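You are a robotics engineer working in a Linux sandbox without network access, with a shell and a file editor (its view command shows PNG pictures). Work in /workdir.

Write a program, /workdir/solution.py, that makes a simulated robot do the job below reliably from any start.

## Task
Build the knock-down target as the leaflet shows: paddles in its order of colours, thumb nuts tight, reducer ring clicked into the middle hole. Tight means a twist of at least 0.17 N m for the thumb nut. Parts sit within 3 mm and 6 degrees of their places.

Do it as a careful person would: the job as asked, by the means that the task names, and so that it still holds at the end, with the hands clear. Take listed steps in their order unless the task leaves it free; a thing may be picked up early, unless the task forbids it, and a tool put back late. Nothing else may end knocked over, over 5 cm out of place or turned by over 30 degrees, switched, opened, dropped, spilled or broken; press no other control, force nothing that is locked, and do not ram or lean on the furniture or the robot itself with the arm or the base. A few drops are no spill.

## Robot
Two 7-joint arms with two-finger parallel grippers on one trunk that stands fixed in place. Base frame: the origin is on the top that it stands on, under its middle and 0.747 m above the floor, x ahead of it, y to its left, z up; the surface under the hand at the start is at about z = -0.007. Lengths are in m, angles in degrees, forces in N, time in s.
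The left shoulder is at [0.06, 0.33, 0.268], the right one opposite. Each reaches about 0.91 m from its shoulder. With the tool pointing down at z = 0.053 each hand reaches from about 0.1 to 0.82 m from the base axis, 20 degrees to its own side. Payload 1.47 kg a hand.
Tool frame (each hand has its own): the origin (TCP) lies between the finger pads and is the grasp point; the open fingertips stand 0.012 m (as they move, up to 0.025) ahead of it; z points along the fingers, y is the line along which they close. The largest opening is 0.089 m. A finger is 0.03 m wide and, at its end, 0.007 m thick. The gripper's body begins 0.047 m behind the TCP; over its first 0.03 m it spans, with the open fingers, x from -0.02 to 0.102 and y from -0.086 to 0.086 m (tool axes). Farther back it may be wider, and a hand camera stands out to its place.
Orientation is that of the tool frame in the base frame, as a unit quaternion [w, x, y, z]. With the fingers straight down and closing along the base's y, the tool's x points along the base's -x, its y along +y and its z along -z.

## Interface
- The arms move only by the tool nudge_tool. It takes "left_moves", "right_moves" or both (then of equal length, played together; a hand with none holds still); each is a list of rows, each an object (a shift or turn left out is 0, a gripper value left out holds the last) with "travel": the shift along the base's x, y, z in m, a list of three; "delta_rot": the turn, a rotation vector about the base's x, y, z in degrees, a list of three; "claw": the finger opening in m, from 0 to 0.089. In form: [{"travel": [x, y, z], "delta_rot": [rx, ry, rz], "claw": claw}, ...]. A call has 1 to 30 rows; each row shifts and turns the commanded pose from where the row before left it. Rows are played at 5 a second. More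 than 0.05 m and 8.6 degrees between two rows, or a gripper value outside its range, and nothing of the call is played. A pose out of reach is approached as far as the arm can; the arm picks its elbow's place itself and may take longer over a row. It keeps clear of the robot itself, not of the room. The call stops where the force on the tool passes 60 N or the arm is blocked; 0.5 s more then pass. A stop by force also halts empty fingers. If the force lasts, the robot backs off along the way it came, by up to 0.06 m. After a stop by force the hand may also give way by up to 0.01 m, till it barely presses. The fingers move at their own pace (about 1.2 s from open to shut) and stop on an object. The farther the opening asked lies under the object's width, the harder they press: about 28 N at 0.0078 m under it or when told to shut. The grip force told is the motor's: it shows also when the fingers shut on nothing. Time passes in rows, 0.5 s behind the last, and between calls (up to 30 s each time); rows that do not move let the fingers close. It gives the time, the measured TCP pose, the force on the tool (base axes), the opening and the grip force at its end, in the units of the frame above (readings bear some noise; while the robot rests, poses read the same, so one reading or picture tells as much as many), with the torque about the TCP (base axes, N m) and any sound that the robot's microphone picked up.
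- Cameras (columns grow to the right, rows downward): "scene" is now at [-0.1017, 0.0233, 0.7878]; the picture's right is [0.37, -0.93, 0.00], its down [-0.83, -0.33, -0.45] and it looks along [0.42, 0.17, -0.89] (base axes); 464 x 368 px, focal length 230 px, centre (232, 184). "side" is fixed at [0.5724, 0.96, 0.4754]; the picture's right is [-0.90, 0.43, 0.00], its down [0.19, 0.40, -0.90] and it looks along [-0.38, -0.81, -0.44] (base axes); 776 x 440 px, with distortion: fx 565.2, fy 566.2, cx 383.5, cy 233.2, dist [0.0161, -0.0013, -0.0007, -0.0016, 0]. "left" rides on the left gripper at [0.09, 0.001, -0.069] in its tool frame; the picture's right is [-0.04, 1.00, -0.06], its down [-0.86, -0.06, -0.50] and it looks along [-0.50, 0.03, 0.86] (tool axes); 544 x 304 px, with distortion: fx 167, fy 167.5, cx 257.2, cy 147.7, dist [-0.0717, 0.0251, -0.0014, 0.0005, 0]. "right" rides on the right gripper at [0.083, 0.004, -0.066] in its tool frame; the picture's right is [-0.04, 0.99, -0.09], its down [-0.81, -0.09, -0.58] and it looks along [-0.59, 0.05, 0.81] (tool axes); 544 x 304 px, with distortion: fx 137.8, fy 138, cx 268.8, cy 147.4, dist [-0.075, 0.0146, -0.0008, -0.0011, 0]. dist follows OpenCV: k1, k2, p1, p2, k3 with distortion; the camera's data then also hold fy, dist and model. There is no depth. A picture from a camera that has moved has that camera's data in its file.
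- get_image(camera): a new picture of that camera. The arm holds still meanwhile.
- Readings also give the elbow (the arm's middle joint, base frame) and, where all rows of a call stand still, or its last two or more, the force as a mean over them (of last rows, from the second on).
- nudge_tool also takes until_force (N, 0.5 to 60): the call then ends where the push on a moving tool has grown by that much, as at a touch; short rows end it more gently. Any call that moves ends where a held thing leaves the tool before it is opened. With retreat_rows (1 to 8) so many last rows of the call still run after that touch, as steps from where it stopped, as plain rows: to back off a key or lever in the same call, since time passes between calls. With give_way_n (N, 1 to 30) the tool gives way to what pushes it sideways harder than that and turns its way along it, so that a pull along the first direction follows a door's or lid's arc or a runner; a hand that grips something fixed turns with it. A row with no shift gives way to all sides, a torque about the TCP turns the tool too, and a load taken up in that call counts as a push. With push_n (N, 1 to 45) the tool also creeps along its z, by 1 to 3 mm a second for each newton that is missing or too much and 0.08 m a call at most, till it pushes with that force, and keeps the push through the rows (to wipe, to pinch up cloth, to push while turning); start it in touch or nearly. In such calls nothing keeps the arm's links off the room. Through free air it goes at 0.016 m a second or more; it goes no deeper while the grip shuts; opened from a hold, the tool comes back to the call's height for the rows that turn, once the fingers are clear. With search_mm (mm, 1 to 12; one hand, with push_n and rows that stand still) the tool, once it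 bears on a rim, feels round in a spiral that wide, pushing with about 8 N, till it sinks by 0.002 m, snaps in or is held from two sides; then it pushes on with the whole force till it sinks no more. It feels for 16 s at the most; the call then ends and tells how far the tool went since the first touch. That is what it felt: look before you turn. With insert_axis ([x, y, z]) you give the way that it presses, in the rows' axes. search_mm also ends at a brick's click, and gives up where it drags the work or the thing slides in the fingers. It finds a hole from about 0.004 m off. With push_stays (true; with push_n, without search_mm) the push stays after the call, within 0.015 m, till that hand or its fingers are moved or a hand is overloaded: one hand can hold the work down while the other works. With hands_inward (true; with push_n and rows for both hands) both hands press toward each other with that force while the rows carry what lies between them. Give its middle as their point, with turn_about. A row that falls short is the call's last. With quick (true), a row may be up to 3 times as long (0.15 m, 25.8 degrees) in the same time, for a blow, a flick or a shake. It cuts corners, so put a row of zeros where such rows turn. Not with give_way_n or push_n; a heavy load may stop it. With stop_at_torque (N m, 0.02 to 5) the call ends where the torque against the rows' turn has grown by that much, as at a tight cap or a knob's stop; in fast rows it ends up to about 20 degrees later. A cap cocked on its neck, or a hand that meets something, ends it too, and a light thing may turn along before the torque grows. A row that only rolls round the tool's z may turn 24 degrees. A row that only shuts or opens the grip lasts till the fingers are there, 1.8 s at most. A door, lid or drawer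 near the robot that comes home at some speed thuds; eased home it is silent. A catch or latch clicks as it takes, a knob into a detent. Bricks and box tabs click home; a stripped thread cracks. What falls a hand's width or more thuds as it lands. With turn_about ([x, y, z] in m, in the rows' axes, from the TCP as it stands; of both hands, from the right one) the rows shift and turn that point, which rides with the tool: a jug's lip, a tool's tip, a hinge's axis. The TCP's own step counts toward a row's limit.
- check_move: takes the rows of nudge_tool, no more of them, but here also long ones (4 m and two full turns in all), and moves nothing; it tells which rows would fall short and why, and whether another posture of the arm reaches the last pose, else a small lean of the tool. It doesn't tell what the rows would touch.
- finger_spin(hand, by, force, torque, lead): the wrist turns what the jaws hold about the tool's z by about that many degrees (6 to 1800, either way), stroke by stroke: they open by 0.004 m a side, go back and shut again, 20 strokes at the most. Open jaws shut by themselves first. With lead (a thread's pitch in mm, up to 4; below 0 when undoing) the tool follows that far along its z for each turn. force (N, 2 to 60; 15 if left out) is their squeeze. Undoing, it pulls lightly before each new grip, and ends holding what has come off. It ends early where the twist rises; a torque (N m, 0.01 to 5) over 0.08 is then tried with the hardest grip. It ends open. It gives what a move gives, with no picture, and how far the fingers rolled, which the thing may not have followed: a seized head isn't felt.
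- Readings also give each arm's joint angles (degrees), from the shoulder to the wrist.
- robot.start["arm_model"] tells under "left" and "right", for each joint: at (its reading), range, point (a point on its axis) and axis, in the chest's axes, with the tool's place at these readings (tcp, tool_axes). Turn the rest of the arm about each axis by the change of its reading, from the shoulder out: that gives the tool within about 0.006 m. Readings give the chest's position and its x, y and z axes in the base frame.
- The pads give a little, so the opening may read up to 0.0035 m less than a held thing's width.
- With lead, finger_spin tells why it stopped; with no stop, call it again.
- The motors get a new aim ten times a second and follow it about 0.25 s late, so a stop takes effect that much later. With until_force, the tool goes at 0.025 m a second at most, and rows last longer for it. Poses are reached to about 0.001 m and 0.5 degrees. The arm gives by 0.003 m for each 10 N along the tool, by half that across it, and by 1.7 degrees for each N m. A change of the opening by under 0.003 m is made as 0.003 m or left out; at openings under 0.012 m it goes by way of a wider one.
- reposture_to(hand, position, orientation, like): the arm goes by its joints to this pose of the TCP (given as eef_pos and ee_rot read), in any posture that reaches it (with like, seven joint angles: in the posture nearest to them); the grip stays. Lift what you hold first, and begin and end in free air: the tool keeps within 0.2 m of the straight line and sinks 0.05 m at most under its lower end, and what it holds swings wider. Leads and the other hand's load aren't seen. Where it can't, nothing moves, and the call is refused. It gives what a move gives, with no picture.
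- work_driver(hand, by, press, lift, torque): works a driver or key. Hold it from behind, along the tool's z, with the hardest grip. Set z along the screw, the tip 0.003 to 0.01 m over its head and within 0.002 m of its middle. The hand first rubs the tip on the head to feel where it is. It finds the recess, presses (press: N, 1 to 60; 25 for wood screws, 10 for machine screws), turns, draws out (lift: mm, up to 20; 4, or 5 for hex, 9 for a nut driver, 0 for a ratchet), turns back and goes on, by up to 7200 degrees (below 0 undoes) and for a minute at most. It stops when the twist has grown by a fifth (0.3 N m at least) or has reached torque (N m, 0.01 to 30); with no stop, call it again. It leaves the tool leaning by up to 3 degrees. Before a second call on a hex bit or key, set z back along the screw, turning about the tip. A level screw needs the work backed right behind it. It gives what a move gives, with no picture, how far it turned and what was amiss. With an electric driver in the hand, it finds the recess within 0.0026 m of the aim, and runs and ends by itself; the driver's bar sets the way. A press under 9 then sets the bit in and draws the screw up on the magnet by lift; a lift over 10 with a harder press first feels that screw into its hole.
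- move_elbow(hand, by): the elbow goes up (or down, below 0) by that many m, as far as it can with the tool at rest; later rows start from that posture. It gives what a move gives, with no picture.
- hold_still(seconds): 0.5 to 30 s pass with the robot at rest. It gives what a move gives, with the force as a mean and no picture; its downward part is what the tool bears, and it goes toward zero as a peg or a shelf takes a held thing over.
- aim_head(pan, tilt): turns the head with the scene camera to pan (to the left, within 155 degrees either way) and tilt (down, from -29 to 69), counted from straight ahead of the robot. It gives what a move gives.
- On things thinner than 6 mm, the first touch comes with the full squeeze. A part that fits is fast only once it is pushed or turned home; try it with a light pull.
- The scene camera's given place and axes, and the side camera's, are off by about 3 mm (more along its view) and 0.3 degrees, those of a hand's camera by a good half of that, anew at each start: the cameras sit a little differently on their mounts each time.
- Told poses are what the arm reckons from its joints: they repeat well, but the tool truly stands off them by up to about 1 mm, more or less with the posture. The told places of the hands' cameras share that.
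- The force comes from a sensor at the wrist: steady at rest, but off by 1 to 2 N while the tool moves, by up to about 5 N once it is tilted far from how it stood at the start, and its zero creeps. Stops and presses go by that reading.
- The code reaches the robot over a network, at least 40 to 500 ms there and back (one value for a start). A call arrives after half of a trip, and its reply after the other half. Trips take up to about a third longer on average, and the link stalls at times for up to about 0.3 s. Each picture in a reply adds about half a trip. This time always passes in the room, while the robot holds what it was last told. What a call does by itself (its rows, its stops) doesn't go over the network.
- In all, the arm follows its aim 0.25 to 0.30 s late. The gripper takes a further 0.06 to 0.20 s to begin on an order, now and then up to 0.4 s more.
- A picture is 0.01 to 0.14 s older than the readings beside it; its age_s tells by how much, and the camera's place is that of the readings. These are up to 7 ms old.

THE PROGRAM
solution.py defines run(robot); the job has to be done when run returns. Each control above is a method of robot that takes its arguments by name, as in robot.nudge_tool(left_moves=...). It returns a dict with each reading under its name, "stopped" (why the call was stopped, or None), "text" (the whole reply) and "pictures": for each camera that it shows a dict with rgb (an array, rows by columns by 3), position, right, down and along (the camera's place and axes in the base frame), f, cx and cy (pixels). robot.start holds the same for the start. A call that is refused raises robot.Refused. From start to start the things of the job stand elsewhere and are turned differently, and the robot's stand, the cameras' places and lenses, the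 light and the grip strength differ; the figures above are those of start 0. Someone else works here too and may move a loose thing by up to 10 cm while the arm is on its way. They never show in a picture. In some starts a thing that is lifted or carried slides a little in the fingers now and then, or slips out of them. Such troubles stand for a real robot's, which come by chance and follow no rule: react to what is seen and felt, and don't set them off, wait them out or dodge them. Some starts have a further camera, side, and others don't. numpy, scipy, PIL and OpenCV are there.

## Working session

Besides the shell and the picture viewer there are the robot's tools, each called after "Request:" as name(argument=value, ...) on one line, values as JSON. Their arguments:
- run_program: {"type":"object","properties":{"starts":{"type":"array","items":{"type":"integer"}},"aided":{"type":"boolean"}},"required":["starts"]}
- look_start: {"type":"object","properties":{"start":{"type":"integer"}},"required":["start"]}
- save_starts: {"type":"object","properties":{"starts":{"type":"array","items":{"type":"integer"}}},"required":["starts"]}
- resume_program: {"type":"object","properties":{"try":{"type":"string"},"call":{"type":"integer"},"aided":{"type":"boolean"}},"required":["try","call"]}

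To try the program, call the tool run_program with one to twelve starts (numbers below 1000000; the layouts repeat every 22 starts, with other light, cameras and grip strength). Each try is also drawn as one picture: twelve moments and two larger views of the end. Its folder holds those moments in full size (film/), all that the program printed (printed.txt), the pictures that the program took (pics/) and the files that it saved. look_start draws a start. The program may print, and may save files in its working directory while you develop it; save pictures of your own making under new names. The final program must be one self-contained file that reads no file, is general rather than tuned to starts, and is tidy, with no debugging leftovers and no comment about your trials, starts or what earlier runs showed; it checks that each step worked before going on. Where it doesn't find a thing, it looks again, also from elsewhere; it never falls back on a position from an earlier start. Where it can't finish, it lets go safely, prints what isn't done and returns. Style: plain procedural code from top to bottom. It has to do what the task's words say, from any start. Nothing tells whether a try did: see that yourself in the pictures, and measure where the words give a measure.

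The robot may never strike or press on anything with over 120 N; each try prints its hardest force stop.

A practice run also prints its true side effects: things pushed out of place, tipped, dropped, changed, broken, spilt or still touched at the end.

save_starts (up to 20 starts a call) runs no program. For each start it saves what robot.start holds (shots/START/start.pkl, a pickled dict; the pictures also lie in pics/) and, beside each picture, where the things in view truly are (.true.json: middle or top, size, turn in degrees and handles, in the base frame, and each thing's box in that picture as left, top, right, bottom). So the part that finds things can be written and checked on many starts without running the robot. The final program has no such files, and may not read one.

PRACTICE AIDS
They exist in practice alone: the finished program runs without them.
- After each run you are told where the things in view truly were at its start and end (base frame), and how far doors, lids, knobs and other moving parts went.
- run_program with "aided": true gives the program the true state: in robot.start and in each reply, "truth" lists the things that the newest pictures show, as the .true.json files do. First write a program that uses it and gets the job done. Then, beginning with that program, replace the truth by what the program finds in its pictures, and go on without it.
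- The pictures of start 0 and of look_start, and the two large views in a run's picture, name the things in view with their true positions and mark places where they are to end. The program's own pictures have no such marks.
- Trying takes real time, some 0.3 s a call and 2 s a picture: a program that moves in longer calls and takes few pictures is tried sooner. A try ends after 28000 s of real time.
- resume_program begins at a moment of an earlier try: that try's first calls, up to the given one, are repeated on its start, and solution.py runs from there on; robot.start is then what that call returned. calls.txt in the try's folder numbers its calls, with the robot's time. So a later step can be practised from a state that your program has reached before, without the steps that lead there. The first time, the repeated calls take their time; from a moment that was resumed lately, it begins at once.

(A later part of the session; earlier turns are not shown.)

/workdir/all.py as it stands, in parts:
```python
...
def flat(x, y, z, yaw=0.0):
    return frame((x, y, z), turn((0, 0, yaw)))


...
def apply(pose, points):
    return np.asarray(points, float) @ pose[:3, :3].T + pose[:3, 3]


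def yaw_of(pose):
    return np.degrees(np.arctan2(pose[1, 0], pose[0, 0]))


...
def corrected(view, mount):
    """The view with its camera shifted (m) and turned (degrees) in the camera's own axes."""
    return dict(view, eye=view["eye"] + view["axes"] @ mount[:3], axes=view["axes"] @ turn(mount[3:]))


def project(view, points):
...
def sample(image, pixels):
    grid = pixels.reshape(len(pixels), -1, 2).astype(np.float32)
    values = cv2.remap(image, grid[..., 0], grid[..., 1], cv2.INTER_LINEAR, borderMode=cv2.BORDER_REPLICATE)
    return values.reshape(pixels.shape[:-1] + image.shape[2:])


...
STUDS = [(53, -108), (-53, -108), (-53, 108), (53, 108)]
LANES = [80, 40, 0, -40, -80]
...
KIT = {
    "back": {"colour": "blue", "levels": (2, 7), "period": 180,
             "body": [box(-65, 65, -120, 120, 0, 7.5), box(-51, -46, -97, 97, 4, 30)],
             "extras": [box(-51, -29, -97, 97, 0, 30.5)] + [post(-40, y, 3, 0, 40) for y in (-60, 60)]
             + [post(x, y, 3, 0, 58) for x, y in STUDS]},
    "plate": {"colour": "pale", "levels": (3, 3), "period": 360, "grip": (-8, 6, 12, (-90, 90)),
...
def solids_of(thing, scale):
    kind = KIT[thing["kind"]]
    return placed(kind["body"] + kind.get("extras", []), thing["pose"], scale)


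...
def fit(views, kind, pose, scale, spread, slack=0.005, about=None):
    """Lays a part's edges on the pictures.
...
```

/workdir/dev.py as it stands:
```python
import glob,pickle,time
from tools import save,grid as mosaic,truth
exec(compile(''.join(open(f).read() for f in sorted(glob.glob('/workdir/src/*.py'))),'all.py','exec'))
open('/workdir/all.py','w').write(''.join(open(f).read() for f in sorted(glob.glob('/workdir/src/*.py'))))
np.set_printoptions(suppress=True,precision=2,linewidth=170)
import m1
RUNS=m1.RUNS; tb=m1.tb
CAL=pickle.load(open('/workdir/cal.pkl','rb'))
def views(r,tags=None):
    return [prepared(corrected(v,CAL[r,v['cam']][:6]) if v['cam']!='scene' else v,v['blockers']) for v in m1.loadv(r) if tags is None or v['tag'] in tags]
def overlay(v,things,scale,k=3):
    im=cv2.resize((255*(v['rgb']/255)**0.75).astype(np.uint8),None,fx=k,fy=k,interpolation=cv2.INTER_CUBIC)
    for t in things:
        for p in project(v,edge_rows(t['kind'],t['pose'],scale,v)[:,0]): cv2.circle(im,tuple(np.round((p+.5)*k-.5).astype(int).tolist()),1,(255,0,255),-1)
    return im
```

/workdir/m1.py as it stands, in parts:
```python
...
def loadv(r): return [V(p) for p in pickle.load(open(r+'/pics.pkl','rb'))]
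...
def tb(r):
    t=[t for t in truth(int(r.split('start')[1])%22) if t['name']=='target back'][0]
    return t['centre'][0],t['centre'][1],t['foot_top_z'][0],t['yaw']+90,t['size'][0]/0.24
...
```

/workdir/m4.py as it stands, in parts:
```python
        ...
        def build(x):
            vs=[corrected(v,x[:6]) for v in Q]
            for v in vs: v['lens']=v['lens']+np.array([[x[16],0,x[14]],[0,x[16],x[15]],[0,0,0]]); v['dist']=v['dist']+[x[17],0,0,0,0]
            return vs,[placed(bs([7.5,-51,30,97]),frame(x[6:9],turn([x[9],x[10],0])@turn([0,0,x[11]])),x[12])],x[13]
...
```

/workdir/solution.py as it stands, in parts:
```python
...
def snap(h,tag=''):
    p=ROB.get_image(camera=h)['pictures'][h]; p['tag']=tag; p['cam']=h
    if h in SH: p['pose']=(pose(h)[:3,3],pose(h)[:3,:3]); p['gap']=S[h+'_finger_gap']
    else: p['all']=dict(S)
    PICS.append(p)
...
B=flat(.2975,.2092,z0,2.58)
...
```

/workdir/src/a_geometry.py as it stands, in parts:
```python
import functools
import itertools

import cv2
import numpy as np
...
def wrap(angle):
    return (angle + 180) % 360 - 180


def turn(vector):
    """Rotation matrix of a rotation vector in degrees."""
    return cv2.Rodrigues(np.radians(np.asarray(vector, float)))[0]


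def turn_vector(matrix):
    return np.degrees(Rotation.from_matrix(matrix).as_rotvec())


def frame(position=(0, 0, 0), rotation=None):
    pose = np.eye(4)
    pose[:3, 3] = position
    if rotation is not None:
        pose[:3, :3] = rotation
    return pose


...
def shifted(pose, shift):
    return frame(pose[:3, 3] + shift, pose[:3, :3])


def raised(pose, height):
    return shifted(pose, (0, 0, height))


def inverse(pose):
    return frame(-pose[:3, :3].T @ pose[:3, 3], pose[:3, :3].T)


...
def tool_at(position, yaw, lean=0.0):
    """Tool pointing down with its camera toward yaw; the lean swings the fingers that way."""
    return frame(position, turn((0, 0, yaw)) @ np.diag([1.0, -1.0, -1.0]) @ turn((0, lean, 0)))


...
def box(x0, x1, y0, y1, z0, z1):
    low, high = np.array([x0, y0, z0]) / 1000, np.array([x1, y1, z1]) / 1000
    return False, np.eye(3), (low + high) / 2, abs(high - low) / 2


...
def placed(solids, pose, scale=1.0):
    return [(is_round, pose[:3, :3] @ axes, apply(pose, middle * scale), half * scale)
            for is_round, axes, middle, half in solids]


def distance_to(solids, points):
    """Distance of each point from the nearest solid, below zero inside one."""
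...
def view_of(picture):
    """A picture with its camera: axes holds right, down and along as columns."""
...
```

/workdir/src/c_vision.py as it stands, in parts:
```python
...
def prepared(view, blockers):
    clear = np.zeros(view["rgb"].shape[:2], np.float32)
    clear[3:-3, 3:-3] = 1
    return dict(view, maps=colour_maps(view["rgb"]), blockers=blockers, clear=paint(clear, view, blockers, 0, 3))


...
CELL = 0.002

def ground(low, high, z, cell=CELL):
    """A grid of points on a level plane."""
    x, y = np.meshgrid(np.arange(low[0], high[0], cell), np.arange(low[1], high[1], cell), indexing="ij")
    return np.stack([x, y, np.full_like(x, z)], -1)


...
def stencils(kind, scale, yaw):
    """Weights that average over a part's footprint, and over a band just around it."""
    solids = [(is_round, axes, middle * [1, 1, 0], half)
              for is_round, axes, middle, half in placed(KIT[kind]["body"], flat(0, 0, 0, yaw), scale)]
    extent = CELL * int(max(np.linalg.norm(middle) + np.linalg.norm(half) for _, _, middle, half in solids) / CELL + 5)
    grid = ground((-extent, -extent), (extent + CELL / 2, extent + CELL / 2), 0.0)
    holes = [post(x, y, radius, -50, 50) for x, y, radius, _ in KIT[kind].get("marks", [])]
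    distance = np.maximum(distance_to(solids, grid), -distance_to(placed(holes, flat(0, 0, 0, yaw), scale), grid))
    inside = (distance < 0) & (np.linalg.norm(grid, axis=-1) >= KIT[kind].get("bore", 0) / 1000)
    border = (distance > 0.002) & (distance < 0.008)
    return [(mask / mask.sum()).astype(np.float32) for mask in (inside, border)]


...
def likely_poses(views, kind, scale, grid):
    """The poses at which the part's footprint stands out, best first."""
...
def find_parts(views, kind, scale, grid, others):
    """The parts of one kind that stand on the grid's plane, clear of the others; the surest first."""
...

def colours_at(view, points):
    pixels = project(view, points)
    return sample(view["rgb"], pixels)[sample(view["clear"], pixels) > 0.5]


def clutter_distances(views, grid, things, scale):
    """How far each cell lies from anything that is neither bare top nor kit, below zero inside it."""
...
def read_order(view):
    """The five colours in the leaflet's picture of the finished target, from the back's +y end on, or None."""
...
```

```bash
cd /workdir && cat > t2.py <<'E'
from dev import *
for r in RUNS:
    t=tb(r);t0=time.time()
    print(r[9:],end=' ')
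    for cam in ('right','left'):
        V=[prepared(v,v['blockers']) for v in m1.loadv(r) if v['tag']=='calib' and v['cam']==cam]
        g=ground(t[:2]-.2,t[:2]+.2,0.0) if 0 else ground(np.array(t[:2])-.2,np.array(t[:2])+.2,0.0)
        for sc in (.9,.97,1.04):
          for s,p in likely_poses(V,'back',sc,g)[:1]:
            if abs(yaw_of(p))>90: p=p@flat(0,0,0,180)
            f=fit(V,'back',p,sc,(.02,.02,.01,0,0,5,.05,.002,.002,.003,.3,.3,.3),.015)
            b=[np.mean([sample(ndimage.minimum_filter(v['maps']['blue'],3),project(corrected(v,f['mount']),apply(f['pose'],np.array([[sg*-40,y,37] for y in(-60,60)])*f['scale']/1000))) for v in V]) for sg in(1,-1)]
            print('| %.2f %.3f %.2f %.1f'%(s,f['scale']-t[4],f['support'],b[1]-b[0]),end='')
    print(' ',round(time.time()-t0,1))
E
python t2.py
```

```text
start0 | 0.86 0.002 0.94 0.8| 0.89 0.003 0.94 0.8| 0.82 0.049 0.05 -0.2| 0.87 0.001 0.91 1.0| 0.89 -0.137 0.20 0.4| 0.80 0.242 0.12 -0.2  4.7
start12 | 0.90 0.005 0.96 0.7| 0.86 -0.017 0.06 -0.4| 0.77 0.234 0.14 -0.2| 0.90 0.005 0.95 1.0| 0.86 0.076 0.09 0.2| 0.76 0.146 0.10 0.0  4.3
start1 | 0.55 -0.174 0.55 -0.3| 0.70 -0.003 0.93 0.8| 0.93 -0.003 0.93 0.8| 0.58 -0.216 0.68 0.0| 0.73 0.005 0.92 1.0| 0.92 0.005 0.92 1.0  4.7
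start10 | 0.80 0.002 0.94 0.6| 0.93 0.002 0.94 0.6| 0.84 0.197 0.08 -0.2| 0.72 0.006 0.91 1.0| 0.91 0.007 0.91 1.0| 0.87 -0.004 0.11 -0.3  4.7
start11 | 0.54 -0.137 0.64 -0.4| 0.82 -0.004 0.93 0.6| 0.92 -0.004 0.93 0.6| 0.57 -0.226 0.65 0.0| 0.78 -0.000 0.90 1.0| 0.93 0.000 0.90 1.0  4.4
start2 | 0.53 -0.131 0.63 -0.4| 0.72 -0.001 0.94 0.6| 0.91 -0.001 0.94 0.6| 0.67 -0.219 0.62 -0.0| 0.62 0.003 0.95 1.0| 0.91 0.003 0.95 1.0  4.5
start3 | 0.85 0.003 0.90 0.6| 0.90 0.003 0.90 0.6| 0.83 0.197 0.21 -0.5| 0.88 -0.003 0.90 1.0| 0.89 -0.119 0.22 0.5| 0.79 0.203 0.18 -0.1  4.7
start30 | 0.56 -0.133 0.67 -0.3| 0.73 0.003 0.89 0.6| 0.94 0.003 0.89 0.6| 0.59 0.003 0.89 1.0| 0.67 0.003 0.89 1.0| 0.94 0.003 0.89 1.0  4.7
start37 | 0.59 -0.003 0.91 0.6| 0.92 -0.003 0.92 0.6| 0.90 -0.002 0.92 0.6| 0.59 -0.007 0.93 1.0| 0.91 -0.007 0.93 1.0| 0.89 -0.269 0.12 0.0  4.5
start4 | 0.76 -0.002 0.92 0.6| 0.93 -0.001 0.92 0.6| 0.84 0.112 0.11 -0.1| 0.73 0.000 0.95 1.0| 0.92 0.001 0.95 1.0| 0.84 0.122 0.07 0.2  4.8
start5 | 0.84 0.002 0.96 0.6| 0.90 0.003 0.96 0.6| 0.80 0.230 0.26 -0.6| 0.72 0.002 0.94 1.0| 0.92 0.003 0.94 1.0| 0.83 0.119 0.18 0.3  4.6
start6 | 0.93 -0.007 0.90 0.7| 0.82 0.125 0.12 -0.4| 0.74 0.211 0.13 -0.4| 0.93 -0.002 0.92 1.0| 0.83 0.023 0.07 -0.0| 0.74 0.223 0.13 0.1  4.4
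start7 | 0.94 0.001 0.94 0.7| 0.84 0.132 0.10 -0.2| 0.75 0.242 0.13 -0.4| 0.92 0.001 0.95 1.0| 0.86 -0.003 0.12 0.0| 0.76 0.365 0.32 -0.3  4.4
start9 | 0.57 -0.004 0.92 0.6| 0.91 -0.003 0.91 0.6| 0.87 0.066 0.05 -0.4| 0.59 -0.006 0.94 1.0| 0.92 -0.006 0.94 1.0| 0.87 -0.005 0.94 1.0  4.3
```

```bash
cd /workdir && cp solution.py mech_last.py && python - <<'E'
s=open('src/a_geometry.py').read()
s=s.replace("import itertools\n","import itertools\nimport types\n")
open('src/a_geometry.py','w').write(s)
s=open('src/c_vision.py').read()
s=s.replace('''def colours_at(view, points):''','''def find_back(views, scales, grid, spread):
    """The back on the grid's plane, turned so that its pins are on its -x side, or None."""
    fits = [fit(views, "back", pose, scale, spread, 0.015)
            for scale in scales for score, pose in likely_poses(views, "back", scale, grid)[:1] if score > 0.5]
    if not fits:
        return None
    back = max(fits, key=lambda thing: thing["support"])
    pins = np.array([[-40, -60, 37], [-40, 60, 37]]) * back["scale"] / 1000

    def blue_at_pins(pose):
        return sum(sample(ndimage.minimum_filter(view["maps"]["blue"], 3),
                          project(corrected(view, back["mount"]), apply(pose, pins))).sum() for view in views)

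    return dict(back, pose=min(back["pose"], back["pose"] @ flat(0, 0, 0, 180), key=blue_at_pins))


def colours_at(view, points):''')
s=s.replace('''def ground(low, high, z, cell=CELL):
    """A grid of points on a level plane."""
    x, y = np.meshgrid(np.arange(low[0], high[0], cell), np.arange(low[1], high[1], cell), indexing="ij")
    return np.stack([x, y, np.full_like(x, z)], -1)
''','''def ground(low, high, z=0.0):
    """A grid of points on a level plane."""
    x, y = np.meshgrid(np.arange(low[0], high[0], CELL), np.arange(low[1], high[1], CELL), indexing="ij")
    return np.stack([x, y, np.full_like(x, z)], -1)


def ground_around(pose, reach):
    return ground(pose[:2, 3] - reach, pose[:2, 3] + reach, pose[2, 3])
''')
s=s.replace("(extent + CELL / 2, extent + CELL / 2), 0.0)","(extent + CELL / 2, extent + CELL / 2))")
open('src/c_vision.py','w').write(s)
E
cat > src/d_arms.py <<'E'


# ---------------------------------------------------------------- moving the arms
# Heights count from the work top, whose level each hand feels for itself.

SIDES = {"left": 1, "right": -1}
REST_POSES = {"left": [tool_at((0.32, 0.64, 0.45), 50), tool_at((-0.223, 0.613, 0.5), 135)],
              "right": [tool_at((0.42, -0.4, 0.4), 60)]}
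WIDE_OPEN = 0.089


class Trouble(Exception):
    """A step did not work; the message says what was seen or felt."""


def command(job, name, **arguments):
    try:
        reply = getattr(job.robot, name)(**arguments)
    except job.robot.Refused as refusal:
        raise Trouble(f"the robot refused {name}: {refusal}") from None
    job.readings.update(reply)
    return reply


def tool(job, hand):
    rotation = Rotation.from_quat(np.roll(job.readings[hand + "_ee_rot"], -1)).as_matrix()
    return raised(frame(job.readings[hand + "_eef_pos"], rotation), -job.level[hand])


def gap(job, hand):
    return job.readings[hand + "_finger_gap"]


def fingertip(opening):
    """How far the fingertips stand ahead of the TCP."""
    return np.sqrt(0.055 ** 2 - (opening / 2 - 0.009) ** 2) - 0.0295


def finger_solids(opening):
    tip, inner = 1000 * fingertip(opening), 500 * opening
    return [solid for side in (-1, 1) for solid in (box(-15, 15, side * inner, side * (inner + 7), tip - 50, tip),
                                                    box(-15, 15, side * inner, side * (inner + 14), tip - 60, tip - 18),
                                                    box(-14, 14, 0, side * (inner + 40), -70, tip - 55))]


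PALM = [box(-40, 38, -55, 55, -150, -47)]
CAMERA = [box(38, 102, -30, 30, -110, -47)]


def from_shoulder(hand, pose):
    """Distance and heading of a pose, seen from above the arm's shoulder."""
    x, y = pose[:2, 3] - [0.06, 0.33 * SIDES[hand]]
    return np.hypot(x, y), np.degrees(np.arctan2(y, x))


def wrist_roll(hand, pose):
    return wrap(yaw_of(pose) - from_shoulder(hand, pose)[1])


def between(hand, start, goal, step, angle=8.0):
    """Poses on the straight way to the goal, turning the way round that the wrist can go."""
    spin = np.diff([from_shoulder(hand, pose)[1] + wrist_roll(hand, pose) for pose in (start, goal)])[0]
    rest = turn_vector(turn((0, 0, -spin)) @ goal[:3, :3] @ start[:3, :3].T)
    shift = (goal - start)[:3, 3]
    count = 1 + int(max(np.linalg.norm(shift) / step, (abs(spin) + np.linalg.norm(rest)) / angle))
    return [frame(start[:3, 3] + share * shift, turn((0, 0, share * spin)) @ turn(share * rest) @ start[:3, :3])
            for share in np.arange(1, count + 1) / count]


def rows_through(start, poses):
    """The rows that lead through the poses, rounded without adding up errors."""
    rows = []
    for pose in poses:
        travel = np.round((pose - start)[:3, 3], 4)
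        delta_rot = np.round(turn_vector(pose[:3, :3] @ start[:3, :3].T), 1)
        start = frame(start[:3, 3] + travel, turn(delta_rot) @ start[:3, :3])
        rows.append({"travel": travel.tolist(), "delta_rot": delta_rot.tolist()})
    return rows


def play(job, hand, rows, end, **options):
    """Plays rows that lead to the pose end, and keeps track of the pose that the arm is aiming at."""
    reply = command(job, "nudge_tool", **{hand + "_moves": rows}, **options)
    now = tool(job, hand)
    if reply["stopped"] or "out of reach" in reply["text"] or "push_n" in options:
        job.aim[hand] = now
    else:
        lag = turn_vector(now[:3, :3] @ end[:3, :3].T)
        job.aim[hand] = frame((0.6 * end + 0.4 * now)[:3, 3], turn(0.4 * lag) @ end[:3, :3])
    if job.held and (gap(job, hand) < job.held["width"] - 0.004 or "left the tool" in reply["text"]):
        kind, job.held = job.held["kind"], None
        raise Trouble(f"the {kind} slipped out of the fingers")
    return reply


def follow(job, hand, poses, **options):
    """Moves through the poses; tells why it stopped early, if it did."""
    for first in range(0, len(poses), 30):
        leg = poses[first:first + 30]
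        stopped = play(job, hand, rows_through(job.aim[hand], leg), leg[-1], **options)["stopped"]
        if stopped:
            return stopped
    return None


def move(job, hand, goal, step=0.035):
    stopped = follow(job, hand, between(hand, job.aim[hand], goal, step))
    if stopped:
        raise Trouble(f"the {hand} arm stopped: {stopped}")


def feel(job, hand, goal, force, step):
    """Moves toward the goal until the tool meets something; tells whether it did."""
    return bool(follow(job, hand, between(hand, job.aim[hand], goal, step), until_force=force))


def settle(job, hand, goal):
    """Moves to the goal and works off what the joints' friction leaves."""
    for _ in range(5):
        move(job, hand, goal)
        miss = inverse(goal) @ tool(job, hand)
        if np.linalg.norm(miss[:2, 3]) < 0.0004 and abs(turn_vector(miss[:3, :3])[2]) < 0.2:
            break
    if np.linalg.norm(miss[:3, 3]) > 0.003:
        raise Trouble(f"the {hand} hand does not reach its place")


def set_grip(job, hand, opening):
    play(job, hand, [{"claw": float(np.clip(opening, 0, WIDE_OPEN))}], job.aim[hand])


def rise(job, hand, height):
    if job.aim[hand][2, 3] < height:
        move(job, hand, raised(job.aim[hand], height - job.aim[hand][2, 3]))


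def in_reach(job, hand, goals):
    poses = [job.aim[hand]]
    for goal in goals:
        poses += between(hand, poses[-1], goal, 1.0, 100)
    reply = command(job, "check_move", **{hand + "_moves": rows_through(poses[0], poses[1:])})
    return "every row is in reach" in reply["text"]


def reposture(job, hand, goal):
    """Goes to the goal by the joints, with the elbow upright above the arm."""
    side = SIDES[hand]
    like = [-side * from_shoulder(hand, goal)[1], 0, 0, 110, 0, 70, side * wrist_roll(hand, goal)]
    reply = command(job, "reposture_to", hand=hand, position=raised(goal, job.level[hand])[:3, 3].tolist(),
                    orientation=np.roll(Rotation.from_matrix(goal[:3, :3]).as_quat(), 1).tolist(),
                    like=np.array(like).tolist())
    job.aim[hand] = tool(job, hand)
    if reply["stopped"]:
        raise Trouble(f"the {hand} arm stopped: {reply['stopped']}")


def park(job, hand):
    rise(job, hand, 0.3)
    for pose in REST_POSES[hand]:
        reposture(job, hand, pose)
    job.hand = None


def ready(job, hand):
    """Brings the hand above the back in a fresh posture, with the other arm out of the way."""
    heading = from_shoulder(hand, job.back)[1]
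    above = tool_at((*job.back[:2, 3], 0.19), heading)
    if job.hand == hand:
        rise(job, hand, 0.17)
    else:
        if job.hand:
            park(job, job.hand)
        reposture(job, hand, REST_POSES[hand][0])
        job.hand = hand
        reposture(job, hand, raised(above, 0.13))
    move(job, hand, above)
    reposture(job, hand, above)
E
cat > src/e_look.py <<'E'


# ---------------------------------------------------------------- looking

LEVEL_FIT = (0.01, 0.01, 0, 0, 0, 5)
MOUNT_FIT = (0.002, 0.002, 0.003, 0.3, 0.3, 0.3)
TOP = ground((0, -0.36), (0.7, 0.66))


def look(job, hand):
    """A picture from the hand's camera, taken at rest."""
    command(job, "hold_still", seconds=0.5)
    view = corrected(view_of(command(job, "get_image", camera=hand)["pictures"][hand]), job.mount[hand])
    view["eye"][2] -= job.level[hand]
    return prepared(view, placed(finger_solids(gap(job, hand)) + PALM, tool(job, hand)))


def look_from(job, hand, pose):
    move(job, hand, pose)
    return look(job, hand)


def behind(view, things, scale):
    """The view, knowing that these things may hide what is sought."""
    return dict(view, blockers=view["blockers"] + [solid for thing in things for solid in solids_of(thing, scale)])


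def assembly(job):
    """The back and the parts that have been put on it."""
    return [{"kind": kind, "pose": job.back @ seat} for kind, seat in [("back", frame())] + job.built]


def spot_back(job):
    """Finds the back roughly with the head's camera."""
    for pan, tilt in ((15, 63), (45, 55), (-20, 55), (15, 45)):
        command(job, "aim_head", pan=pan, tilt=tilt)
        view = prepared(view_of(command(job, "get_image", camera="scene")["pictures"]["scene"]), [])
        back = find_back([view], (0.9, 0.97, 1.04), TOP, (0.02, 0.02, 0, 0, 0, 5, 0.05))
        if back:
            job.back = back["pose"]
            return
    raise Trouble("the target's back is nowhere to be seen")


def calibrate(job, hand):
    """Measures on the bare back the kit's scale, the top's level and how the hand's camera sits."""
    job.level[hand], job.mount[hand] = 0.0, np.zeros(6)
    spot_back(job)
    ready(job, hand)
    set_grip(job, hand, WIDE_OPEN)
    heading = from_shoulder(hand, job.back)[1]
    views = [look_from(job, hand, tool_at((*job.back[:2, 3], height), heading + roll))
             for height, roll in ((0.22, 0), (0.15, -90), (0.15, 90), (0.15, 0), (0.1, 0))]
    back = find_back(views, (0.9, 0.97, 1.04), ground_around(job.back, 0.25), (0.02, 0.02, 0.01, 0, 0, 5, 0.05) + MOUNT_FIT)
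    if not back or back["support"] < 0.72:
        raise Trouble("the pictures of the back do not agree")
    yaw = min((yaw_of(back["pose"]) + side for side in (-90, 90)), key=lambda yaw: abs(wrap(yaw - heading)))
    touch = tool_at(apply(back["pose"], (-0.008, 0, 0.008 * back["scale"] + fingertip(0))), yaw)
    move(job, hand, raised(touch, 0.08))
    set_grip(job, hand, 0)
    if feel(job, hand, raised(touch, 0.012), 8, 0.005) or not feel(job, hand, raised(touch, -0.015), 5, 0.001):
        raise Trouble("the back is not felt where it is seen")
    level = tool(job, hand)[2, 3] - fingertip(0) - 0.008 * back["scale"]
    for view in views:
        view.update(corrected(view, back["mount"]))
    sunk = views[0]["axes"][2] * (level - back["pose"][2, 3])
    back = fit(views, "back", back["pose"], back["scale"], LEVEL_FIT + (0.05,) + MOUNT_FIT) | {"first": back["mount"]}
    job.mount[hand] = back["first"] + back["mount"] + np.r_[sunk, 0, 0, 0]
    job.level[hand], job.scale, job.back = level, back["scale"], raised(back["pose"], -back["pose"][2, 3])
    job.aim[hand] = tool(job, hand)
    rise(job, hand, 0.17)


def survey(job, offset=0.0):
    """Looks over the whole top for the parts that are still needed; gives the pictures."""
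    ready(job, "right")
    set_grip(job, "right", WIDE_OPEN)
    rise(job, "right", 0.22)
    views = [look_from(job, "right", tool_at((0.31 + offset, y, 0.28), 90, 25) @ frame((-0.09, 0, 0.067)))
             for y in np.linspace(0.38, -0.16, 5)]
    job.loose = []
    for kind in list(KIT)[1:]:
        needed = sum(step["kind"] == kind for step in job.steps)
        if needed:
            job.loose += find_parts(views, kind, job.scale, TOP, assembly(job) + job.loose)[:needed]
    job.clutter = clutter_distances(views, TOP, assembly(job) + job.loose, job.scale)
    return views


def read_leaflet(job, views):
    """The paddles' colours in the leaflet's order, once two pictures agree on it."""
    in_kit = sorted(thing["hue"] for thing in job.loose if thing["kind"] == "paddle")
    orders = [read_order(view) for view in views]
    for ahead, aside, height in ((0.08, -0.07, 0.2), (0.08, 0, 0.2), (0.08, -0.14, 0.2), (0.12, -0.07, 0.16)):
        orders.append(read_order(look_from(job, "right", tool_at(job.back[:3, 3] + (ahead, aside, height), 180, -25))))
        fitting = [order for order in orders if order and sorted(order) == in_kit]
        if fitting and fitting.count(max(fitting, key=fitting.count)) > 1:
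            return max(fitting, key=fitting.count)
    raise Trouble("the order of colours cannot be read from the leaflet")


def track_back(job, view, spread, hiding=()):
    """Follows the back's pose by its own edges, or by those of the face plate once that hides it."""
    things = assembly(job)
    guide = next((thing for thing in things if thing["kind"] == "plate"), things[0])
    others = [thing for thing in things[1:] if thing is not guide] + list(hiding)
    seen = fit([behind(view, others, job.scale)], guide["kind"], guide["pose"], job.scale, spread)
    if seen["support"] > 0.55:
        job.back = seen["pose"] @ inverse(guide["pose"]) @ job.back
    return seen["support"] > 0.55


def find_again(job, view, thing):
    """The exact pose of a part that the view shows from close by."""
    found = find_parts([view], thing["kind"], job.scale, ground_around(thing["pose"], 0.16), assembly(job))
    found = [other["pose"] for other in found if other.get("hue") == thing.get("hue")]
    for pose in found:
        period = KIT[thing["kind"]]["period"]
        turned = wrap((yaw_of(pose) - yaw_of(thing["pose"])) * 360 / period) * period / 360 if period else 0
        if np.linalg.norm((pose - thing["pose"])[:2, 3]) < 0.008 and abs(turned) < 8:
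            return flat(*pose[:3, 3], yaw_of(thing["pose"]) + turned)
    raise Trouble(f"the {thing['kind']} is no longer where it was seen")
E
cat > src/f_plan.py <<'E'


# ---------------------------------------------------------------- planning a grip

SPARE = 0.01


def points_on(boxes, step):
    clouds = []
    for _, _, middle, half in boxes:
        cloud = np.stack(np.meshgrid(*[np.linspace(-1, 1, int(2 * size / step) + 2) for size in half]), -1)
        clouds.append(cloud[abs(cloud).max(-1) == 1] * half + middle)
    return np.concatenate(clouds)


def width_of(job, kind):
    return KIT[kind]["grip"][2] * job.scale / 1000


def grip_on(job, kind, yaw, lean):
    """The tool's pose in the frame of a part that it grips."""
    x, tips = np.array(KIT[kind]["grip"][:2]) * job.scale / 1000
    height = max(tips, 0.002 + 0.015 * abs(np.sin(np.radians(lean)))) + 0.005
    return tool_at((x, 0, height), yaw, lean) @ frame((0, 0, 0.005 - fingertip(width_of(job, kind))))


def clutter_at(job, points):
    cells = (points[..., :2] - TOP[0, 0, :2]) / CELL
    return ndimage.map_coordinates(job.clutter, np.moveaxis(cells, -1, 0), order=0, mode="nearest")


def awkwardness(job, hand, pose, opening, things):
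    """How much is against having the open hand at this pose; infinite where it would touch something."""
    solids = [solid for thing in things if np.linalg.norm((thing["pose"] - pose)[:2, 3]) < 0.25
              for solid in solids_of(thing, job.scale)]
    fingers, body = apply(pose, points_on(finger_solids(opening), 0.008)), apply(pose, points_on(PALM + CAMERA, 0.014))
    room = min(distance_to(solids, fingers[fingers[:, 2] < 0.085]).min(initial=1),
               distance_to(solids, body[body[:, 2] < 0.095]).min(initial=1) - 0.006, body[:, 2].min() - 0.015)
    roll = abs(wrist_roll(hand, pose))
    if room < 0.001 or roll > 160:
        return np.inf
    overhang = np.max(0.03 - clutter_at(job, body) - 0.3 * body[:, 2])
    return max(0.008 - room, 0) / 0.003 + max(overhang, 0) / 0.02 + (roll / 160) ** 4


def way_through(grasp, release):
    """The tool's poses from above a part to its seat, with some room to correct at both ends."""
    def visit(pose):
        return [raised(pose, 0.09), shifted(pose, (0.004, 0.004, 0)), shifted(pose, (-0.004, 0.004, 0)),
                shifted(pose, (0, -0.005, 0)), raised(pose, 0.09)]

    return [pose for end in (grasp, release) if end is not None for pose in visit(end)]


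def grip_plans(job, hand, thing, seat, leans):
    """Yields ways for the hand to bring the part to the seat, as (grip, seat turned as it then is), best first."""
    kind, opening = thing["kind"], width_of(job, thing["kind"]) + SPARE
    others = assembly(job) + [other for other in job.loose if other is not thing]
    period = KIT[kind]["period"] or 15
    poses, costs = {}, {}
    for yaw, lean in itertools.product(KIT[kind]["grip"][3], leans):
        for end, place in (("grasp", thing["pose"]), ("release", seat)):
            pose = poses[end, yaw, lean] = place @ grip_on(job, kind, yaw, lean)
            costs[end, yaw, lean] = awkwardness(job, hand, pose, opening, others) + abs(lean) / 12
        costs["release", yaw, lean] -= 5 * pose[:2, 0] @ (job.back - seat)[:2, 3]

    @functools.lru_cache(None)
    def reached(key):
        return in_reach(job, hand, way_through(poses[key], None))

    pairs = [(("grasp", first, lean), ("release", second, lean))
             for first, second in itertools.product(KIT[kind]["grip"][3], repeat=2) for lean in leans
             if (second - first) % period == 0]
    for grasp, release in sorted(pairs, key=lambda pair: costs[pair[0]] + costs[pair[1]]):
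        if (costs[grasp] + costs[release] < np.inf and reached(grasp) and reached(release)
                and in_reach(job, hand, way_through(poses[grasp], poses[release]))):
            yield grip_on(job, kind, *grasp[1:]), seat @ flat(0, 0, 0, release[1] - grasp[1])


def hands_for(job, places):
    """The hands that may reach all these places, the most comfortable first."""
    def strain(hand):
        distances = np.array([from_shoulder(hand, place)[0] for place in places])
        return (hand != job.hand) + 40 * max(0.22 - distances.min(), 0) + 20 * max(distances.max() - 0.6, 0)

    return sorted((hand for hand in SIDES if all(from_shoulder(hand, place)[0] < 0.8 for place in places)), key=strain)


def plan(job, thing, seat, lean_groups):
    """Gets a hand ready that can bring the part to the seat; gives (hand, grip, seat) or None."""
    for leans, hand in itertools.product(lean_groups, hands_for(job, [thing["pose"], seat])):
        ready(job, hand)
        for grip, turned_seat in grip_plans(job, hand, thing, seat, leans):
            return hand, grip, turned_seat
    return None
E
cat > src/g_job.py <<'E'


# ---------------------------------------------------------------- handling parts

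CARRY_HEIGHT = 0.085
ANY_LEAN = (0, 15, 30, 45, -20)


def pick(job, hand, thing, grip):
    """Takes the part and lifts it."""
    kind, width = thing["kind"], width_of(job, thing["kind"])
    set_grip(job, hand, 0.07)
    move(job, hand, raised(thing["pose"] @ grip, 0.15))
    thing["pose"] = find_again(job, look_from(job, hand, raised(thing["pose"] @ grip, CARRY_HEIGHT)), thing)
    grasp = thing["pose"] @ grip
    set_grip(job, hand, width + SPARE)
    if feel(job, hand, raised(grasp, 0.02), 6, 0.005):
        raise Trouble(f"something is in the way above the {kind}")
    feel(job, hand, grasp, 6, 0.003)
    if np.linalg.norm((tool(job, hand) - grasp)[:3, 3]) > 0.003:
        raise Trouble(f"the fingers do not get down beside the {kind}")
    set_grip(job, hand, width - 0.009)
    if abs(gap(job, hand) - width) > 0.003:
        raise Trouble(f"the fingers did not close on the {kind}")
    view = look(job, hand)
    job.held = dict(thing, width=gap(job, hand), in_hand=squeezed(inverse(tool(job, hand)) @ thing["pose"], inverse(grip)))
    job.loose = [other for other in job.loose if other is not thing]
    job.held["seen"] = seen_in_hand(job, hand, view)
    move(job, hand, raised(job.aim[hand], CARRY_HEIGHT), 0.02)


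def squeezed(in_hand, planned):
    """Closing fingers centre a part between them and square it to the pads; its place along them stays."""
    tipped = turn_vector(in_hand[:3, :3] @ planned[:3, :3].T) * (0, 1, 0)
    return frame(in_hand[:3, 3] * (1, 0, 1) + planned[:3, 3] * (0, 1, 0), turn(tipped) @ planned[:3, :3])


def seen_in_hand(job, hand, view):
    now = tool(job, hand)
    seen = fit([view], job.held["kind"], now @ job.held["in_hand"], job.scale, (0.003, 0, 0.002, 0, 3, 0), about=now)
    return dict(seen, pose=inverse(now) @ seen["pose"])


def tool_for(job, pose):
    """Where the tool has to be for the held part to have this pose."""
    return pose @ inverse(job.held["in_hand"])


def carry(job, hand, seat):
    """Brings the held part above its seat; gives the seat as it is seen from there."""
    on_back = inverse(job.back) @ seat
    view = look_from(job, hand, tool_for(job, raised(seat, CARRY_HEIGHT - seat[2, 3])))
    seen_in_hand(job, hand, view)
    track_back(job, view, (0.001, 0.001, 0, 0, 0, 0.2), [dict(job.held, pose=tool(job, hand) @ job.held["in_hand"])])
    return job.back @ on_back


def height_above(job, hand, seat):
    return (tool(job, hand) @ job.held["in_hand"] - seat)[2, 3]


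def insert(job, hand, seat, step):
    """Lowers the held part until it is in, feeling round for the way where it lands on a rim."""
    entry, short = step["entry"] * job.scale / 1000, step["short"] * job.scale / 1000
    goal = tool_for(job, seat)
    if feel(job, hand, raised(goal, entry + 0.006), 6, 0.005):
        raise Trouble(f"something is in the way above the {step['kind']}'s place")
    settle(job, hand, raised(goal, entry + 0.003))
    feel(job, hand, raised(goal, short - 0.004), 6, 0.0012)
    if height_above(job, hand, seat) > short + 0.0015:
        play(job, hand, [{"travel": [0, 0, 0]}] * 3, goal, push_n=8, search_mm=4, insert_axis=[0, 0, -1])
    if height_above(job, hand, seat) > short + 0.0015:
        raise Trouble(f"the {step['kind']} does not go into its place")


def let_go(job, hand):
    width, job.held = job.held["width"], None
    set_grip(job, hand, width + 0.8 * SPARE)
    move(job, hand, raised(job.aim[hand], 0.09), 0.02)


def twist(job, hand):
    return job.readings[hand + "_ft_torque"][2]


def screw_down(job, hand, seat):
    """Turns the held nut down its stud, stroke by stroke, until it is tight."""
    width, job.held = width_of(job, "nut"), None
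    heading = from_shoulder(hand, seat)[1]
    middle = np.r_[seat[:2, 3], tool(job, hand)[2, 3]]

    def at(roll, turned):
        return tool_at(middle - (0, 0, 0.00085 * min(turned / 360, 7)), heading + roll)

    def rolled(first, last, turned, follows):
        rolls = np.linspace(first, last, 2 + int(abs(last - first) / 20))[1:]
        return [at(roll, turned + follows * (first - roll)) for roll in rolls]

    set_grip(job, hand, width + SPARE)
    roll = wrist_roll(hand, tool(job, hand))
    low, high = (next((end for end in np.arange(side * 150, roll, -side * 15) if in_reach(job, hand, [at(end + side * 8, 0)])), roll)
                 for side in (-1, 1))
    turned = 0
    while turned < 3200 and high - low > 25:
        move(job, hand, at(roll, turned))
        roll_tool(job, hand, high - roll)
        settle(job, hand, at(high, turned))
        idle = twist(job, hand)
        set_grip(job, hand, width - 0.01)
        stopped = roll_tool(job, hand, low - high, 0.00085, stop_at_torque=0.08)
        roll = wrist_roll(hand, tool(job, hand))
        turned += high - roll
        tight = False
        if stopped or twist(job, hand) - idle > 0.08:
            for _ in range(8):
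                tight = twist(job, hand) - idle > 0.22
                if tight:
                    break
                roll_tool(job, hand, -2)
        set_grip(job, hand, width + SPARE)
        if tight:
            move(job, hand, raised(job.aim[hand], 0.09), 0.02)
            return
    raise Trouble("the nut does not get tight")


def roll_tool(job, hand, angle, lead=0.0, **options):
    """Rolls the upright tool about its own axis, rising by lead for each turn to the left."""
    count = 1 + int(abs(angle) / 22)
    start = job.aim[hand]
    return follow(job, hand, [start @ flat(0, 0, -lead * part / 360, -part) for part in np.linspace(0, angle, count + 1)[1:]],
                  **options)


def click_in(job, hand, seat):
    """Presses the held ring down until it is heard to snap."""
    for force in (12, 22, 34, 46):
        feel(job, hand, raised(job.aim[hand], -0.03), force, 0.0011)
        if "snap" in job.readings["text"]:
            return
    raise Trouble("the ring does not click in")


def check_seated(job, hand, step, seat):
    others = assembly(job)
    seen = fit([behind(look(job, hand), others, job.scale)], step["kind"], seat, job.scale, (0.003, 0.003, 0, 0, 0, 2))
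    return seen


def mount(job, step):
    """Does one step of the leaflet."""
    kind = step["kind"]
    seat = job.back @ frame(np.array(step["place"]) * job.scale / 1000)
    things = [thing for thing in job.loose if thing["kind"] == kind and thing.get("hue") == step.get("hue")]
    if not things:
        raise Trouble(f"no loose {kind} is to be seen")
    thing = min(things, key=lambda thing: np.linalg.norm((thing["pose"] - seat)[:2, 3]))
    chosen = plan(job, thing, seat, [(0,)] if kind in ("nut", "ring") else [ANY_LEAN] if kind == "spacer" else [(0,), ANY_LEAN])
    if not chosen:
        raise Trouble(f"no hand can bring the {kind} to its place")
    hand, grip, seat = chosen
    on_back = inverse(job.back) @ seat
    if not track_back(job, look(job, hand), LEVEL_FIT):
        raise Trouble("the back is no longer where it was")
    pick(job, hand, thing, grip)
    seat = carry(job, hand, job.back @ on_back)
    insert(job, hand, seat, step)
    if kind == "nut":
        screw_down(job, hand, seat)
    else:
        if kind == "ring":
            click_in(job, hand, seat)
        let_go(job, hand)
    seen = check_seated(job, hand, step, seat)
    job.built.append((kind, inverse(job.back) @ seen["pose"] if kind == "plate" else on_back))


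# ---------------------------------------------------------------- the job

def leaflet_steps():
    """Each part's place on the back, how far above it the part enters, and how far above it lowering ends (mm)."""
    steps = [("strip", (28, 0, 8), 3, 0)] + [("paddle", (-0.3, y, 20), 10.5, 0) for y in LANES]
    steps += [("bar", (-40, 0, 30.5), 9.5, 0)] + [("spacer", (x, y, 8), 50, 19) for x, y in STUDS]
    steps += [("plate", (0, 0, 44), 14, 0)] + [("nut", (x, y, 47), 11, 6) for x, y in STUDS]
    steps += [("ring", (28, 0, 40.5), 6.5, 3)]
    return [dict(zip(("kind", "place", "entry", "short"), step)) for step in steps]


def take_stock(job):
    order = read_leaflet(job, survey(job))
    for step, hue in zip([step for step in job.steps if step["kind"] == "paddle"], order):
        step["hue"] = hue


def back_off(job):
    """Puts a held part back where it came from and lifts the hand away."""
    hand = job.hand
    if job.held:
        home = tool_for(job, job.held["pose"])
        rise(job, hand, home[2, 3] + CARRY_HEIGHT)
        move(job, hand, raised(home, CARRY_HEIGHT))
        feel(job, hand, raised(home, -0.005), 5, 0.003)
        let_go(job, hand)
    elif hand:
        set_grip(job, hand, gap(job, hand) + 0.008)
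        rise(job, hand, 0.17)


def persist(job, action, repair, attempts=6):
    """Does the action; after a failure backs off, runs repair(attempt) and tries again."""
    for attempt in range(attempts):
        try:
            if attempt:
                back_off(job)
                repair(attempt)
            return action()
        except Trouble as trouble:
            print(f"Trying again: {trouble}.")
            failure = trouble
    raise failure


def run(robot):
    job = types.SimpleNamespace(robot=robot, readings=dict(robot.start), level=dict.fromkeys(SIDES, 0.0), aim={},
                                mount={}, hand=None, held=None, back=None, scale=1.0, built=[], loose=[],
                                clutter=None, steps=leaflet_steps())
    try:
        for hand in SIDES:
            job.aim[hand] = tool(job, hand)
            move(job, hand, shifted(job.aim[hand], (-0.05, 0, 0.36 - job.aim[hand][2, 3])))
        for hand in SIDES:
            park(job, hand)
        for hand in SIDES:
            persist(job, lambda: calibrate(job, hand), lambda attempt: park(job, hand), 3)
            if hand == "left":
                park(job, hand)
        persist(job, lambda: take_stock(job), lambda attempt: None, 3)
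        while job.steps:
            persist(job, lambda: mount(job, job.steps[0]), lambda attempt: survey(job, (0, 0, 0.06, -0.08)[attempt % 4]))
            job.steps.pop(0)
    except Trouble as trouble:
        print(f"Giving up: {trouble}. Not done: {', '.join(step['kind'] for step in job.steps)}.")
        back_off(job)
    if job.hand:
        park(job, job.hand)
E
cat > harness.py <<'E'


# ================= development harness
import pickle as _pk, time as _time, traceback as _tb
np.set_printoptions(suppress=True, precision=1, linewidth=200)
_LOG = []; _VIEWS = []; _J = {}; _SUM = []
def _log(*a): _LOG.append('%4d %6.1f ' % (_J.get('n', 0), _J.get('t', 0)) + '  ' * _J.get('d', 0) + ' '.join(str(x) for x in a))
def _p(T): return '%s y%.1f t%.1f' % (T[:3, 3] * 1e3, yaw_of(T), np.degrees(np.arccos(min(1, abs(T[2, 2])))))
def _d(A, B): return '%s r%s' % ((A - B)[:3, 3] * 1e3, turn_vector(A[:3, :3] @ B[:3, :3].T))
class _Proxy:
    def __init__(s, r): s.r = r; s.start = r.start; s.Refused = r.Refused
    def __getattr__(s, name):
        def f(**k):
            r = getattr(s.r, name)(**k); _J['n'] = _J.get('n', 0) + 1; _J['t'] = r.get('clock', _J.get('t', 0))
            if r.get('truth') and name == 'get_image': _J['truth'] = r['truth']
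            if name == 'check_move': _J['checks'] = _J.get('checks', 0) + 1
            if name in ('nudge_tool', 'reposture_to', 'finger_spin'):
                h = k.get('hand') or ('left' if 'left_moves' in k else 'right')
                T = frame(r[h + '_eef_pos'], Rotation.from_quat(np.roll(r[h + '_ee_rot'], -1)).as_matrix())
                if 'job' in _J: T = raised(T, -_J['job'].level[h])
                ex = [l[:150] for l in r['text'].split('\n') if not l.startswith(('left_', 'right_', 'chest', 'head', 'clock', 'left joints', 'right joints', 'truth'))]
                _log('.', name[:5], h[0], len(k.get(h + '_moves', [])), {a: b for a, b in k.items() if a in ('until_force', 'push_n', 'stop_at_torque', 'search_mm')} or '', _p(T), 'F', r[h + '_ft_force'], 'M', r[h + '_ft_torque'], 'g', r[h + '_finger_gap'], r[h + '_grip_force'], *ex)
            return r
        return f
def _truth(kind, pose):
    L = [t for t in _J.get('truth', []) if kind in t['name'].split()]
    if not L: return ''
    t = min(L, key=lambda t: np.linalg.norm(np.array(t['centre'][:2]) - pose[:2, 3]))
    return 'TRUE %s y%s t%s z%s' % (np.array(t['centre'][:2]) * 1e3, t.get('yaw'), t.get('tilt'), t.get('foot_top_z'))
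def _trace(name, show=None):
    if name not in globals(): return
    f = globals()[name]
    def g(*a, **k):
        if a and isinstance(a[0], types.SimpleNamespace): _J['job'] = a[0]
        if show is None: _log('>', name, *[x if isinstance(x, (str, float)) else x.get('kind', '') + ' ' + str(x.get('place', '')) for x in a[1:] if isinstance(x, (str, dict, float))])
        _J['d'] = _J.get('d', 0) + 1
        try: r = f(*a, **k)
        except Trouble as e:
            if not hasattr(e, 'seen'): e.seen = 1; _log('!!!', name, e)
            raise
        finally: _J['d'] -= 1
        if show: _log('=', name, show(r, *a, **k))
        return r
    globals()[name] = g
def _keep(v, job, hand):
    _VIEWS.append({k: x for k, x in v.items() if k not in ('maps', 'clear', 'rgb')} | {'png': cv2.imencode('.png', v['rgb'].astype(np.uint8))[1], 'hand': hand, 'tool': tool(job, hand), 'n': _J['n'], 'truth': _J.get('truth'),
        'job': _pk.dumps({k: x for k, x in vars(job).items() if k not in ('robot', 'readings', 'clutter')})})
    return '#%d' % (len(_VIEWS) - 1)
_trace('look', _keep)
_trace('fit', lambda r, v, kind, pose, *a, **k: '%s sup %.2f d %s at %s %s' % (kind, r['support'], _d(r['pose'], pose), _p(r['pose']), _truth(kind, r['pose'])))
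_trace('find_parts', lambda r, v, kind, *a, **k: '%s %s' % (kind, ['%.2f %s' % (t['merit'], t.get('hue', '')) for t in r]))
_trace('calibrate', lambda r, job, hand: 'level %.1f scale %.3f mount %s %s back %s' % (job.level[hand] * 1e3, job.scale, job.mount[hand][:3] * 1e3, job.mount[hand][3:], _p(job.back)))
_trace('plan', lambda r, job, thing, *a, **k: '%s checks %s' % (r and '%s grasp %s release %s' % (r[0], _p(thing['pose'] @ r[1]), _p(r[2] @ r[1])), _J.pop('checks', 0)))
_trace('seen_in_hand', lambda r, job, *a, **k: 'sup %.2f %s' % (r['support'], _d(r['pose'], job.held['in_hand'])))
_trace('height_above', lambda r, *a: '%.1f' % (r * 1e3))
_trace('read_leaflet', lambda r, *a: r)
for _n in 'mount survey pick carry insert let_go screw_down click_in check_seated back_off park ready set_down relay'.split(): _trace(_n)
_run = run
def run(robot):
    t0 = _time.time()
    try: _run(_Proxy(robot))
    except Exception: _log(_tb.format_exc()); raise
    finally:
        open('log.txt', 'w').write('\n'.join(_LOG)); _pk.dump(_VIEWS, open('views.pkl', 'wb'))
        print('calls', _J.get('n'), 'clock', _J.get('t'), 'real', round(_time.time() - t0), 'cpu', round(_time.process_time()))
E
cat > build.sh <<'E'
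cd /workdir; cat src/*.py harness.py > solution.py; python -c "import solution"
E
sh build.sh; python --version
```

```text
Python 3.13.15
```

Request:
run_program(starts=[1], aided=true)

```text
start 1: the program ran to its end; ended at 1034 s after 751 calls; force stops 0; side effects: none; picture: runs/018_start1/film.png
truly, at the start (base frame, m): target back middle [0.297, 0.209, 0.025], turned -87.0 degrees; buffer strip middle [0.476, 0.213, 0.001], turned -91.0 degrees; yellow paddle middle [0.135, 0.045, 0.0], turned -75.0 degrees; orange paddle middle [0.261, -0.042, 0.0], turned 80.0 degrees; red paddle middle [0.273, -0.111, 0.0], turned -69.0 degrees; orange paddle middle [0.368, 0.016, 0.0], turned 95.0 degrees; yellow paddle middle [0.383, -0.072, 0.0], turned -96.0 degrees; keeper bar middle [0.487, -0.039, 0.0], turned -81.0 degrees; spacer middle [0.183, 0.266, 0.013], turned -142.0 degrees; spacer middle [0.199, 0.169, 0.013], turned 179.0 degrees; spacer middle [0.135, 0.191, 0.013], turned 158.0 degrees; spacer middle [0.225, 0.034, 0.013], turned 178.0 degrees; face plate middle [0.27, 0.428, 0.006], turned -2.0 degrees; thumb nut middle [0.432, 0.295, 0.003], turned 174.0 degrees; thumb nut middle [0.409, 0.227, 0.003], turned -174.0 degrees; thumb nut middle [0.41, 0.136, 0.003], turned -160.0 degrees
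truly, at the end (base frame, m): target back middle [0.297, 0.209, 0.025], turned -87.0 degrees; buffer strip middle [0.327, 0.211, 0.009], turned -88.0 degrees; yellow paddle middle [0.293, 0.292, 0.021], turned -89.0 degrees; orange paddle middle [0.299, 0.168, 0.021], turned -87.0 degrees; red paddle middle [0.297, 0.209, 0.021], turned -88.0 degrees; orange paddle middle [0.295, 0.251, 0.021], turned -88.0 degrees; yellow paddle middle [0.301, 0.126, 0.021], turned -87.0 degrees; keeper bar middle [0.256, 0.208, 0.032], turned -87.0 degrees; spacer middle [0.236, 0.321, 0.022], turned 159.0 degrees; spacer middle [0.247, 0.094, 0.022], turned 170.0 degrees; spacer middle [0.348, 0.326, 0.022], turned -51.0 degrees; spacer middle [0.359, 0.099, 0.022], turned -124.0 degrees; face plate middle [0.299, 0.209, 0.052], turned -87.0 degrees; thumb nut middle [0.432, 0.295, 0.003], turned 174.0 degrees; thumb nut middle [0.409, 0.227, 0.003], turned -174.0 degrees; thumb nut middle [0.41, 0.136, 0.003], turned -160.0 degrees
Trying again: the paddle does not go into its place.
Trying again: the paddle slipped out of the fingers.
Trying again: the paddle does not go into its place.
Trying again: the back is no longer where it was.
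Trying again: the back is no longer where it was.
Trying again: the back is no longer where it was.
Trying again: the back is no longer where it was.
Trying again: the back is no longer where it was.
Trying again: the back is no longer where it was.
Giving up: the back is no longer where it was. Not done: nut, nut, nut, nut, ring.
calls 751 clock 1033.7 real 789 cpu 56
```

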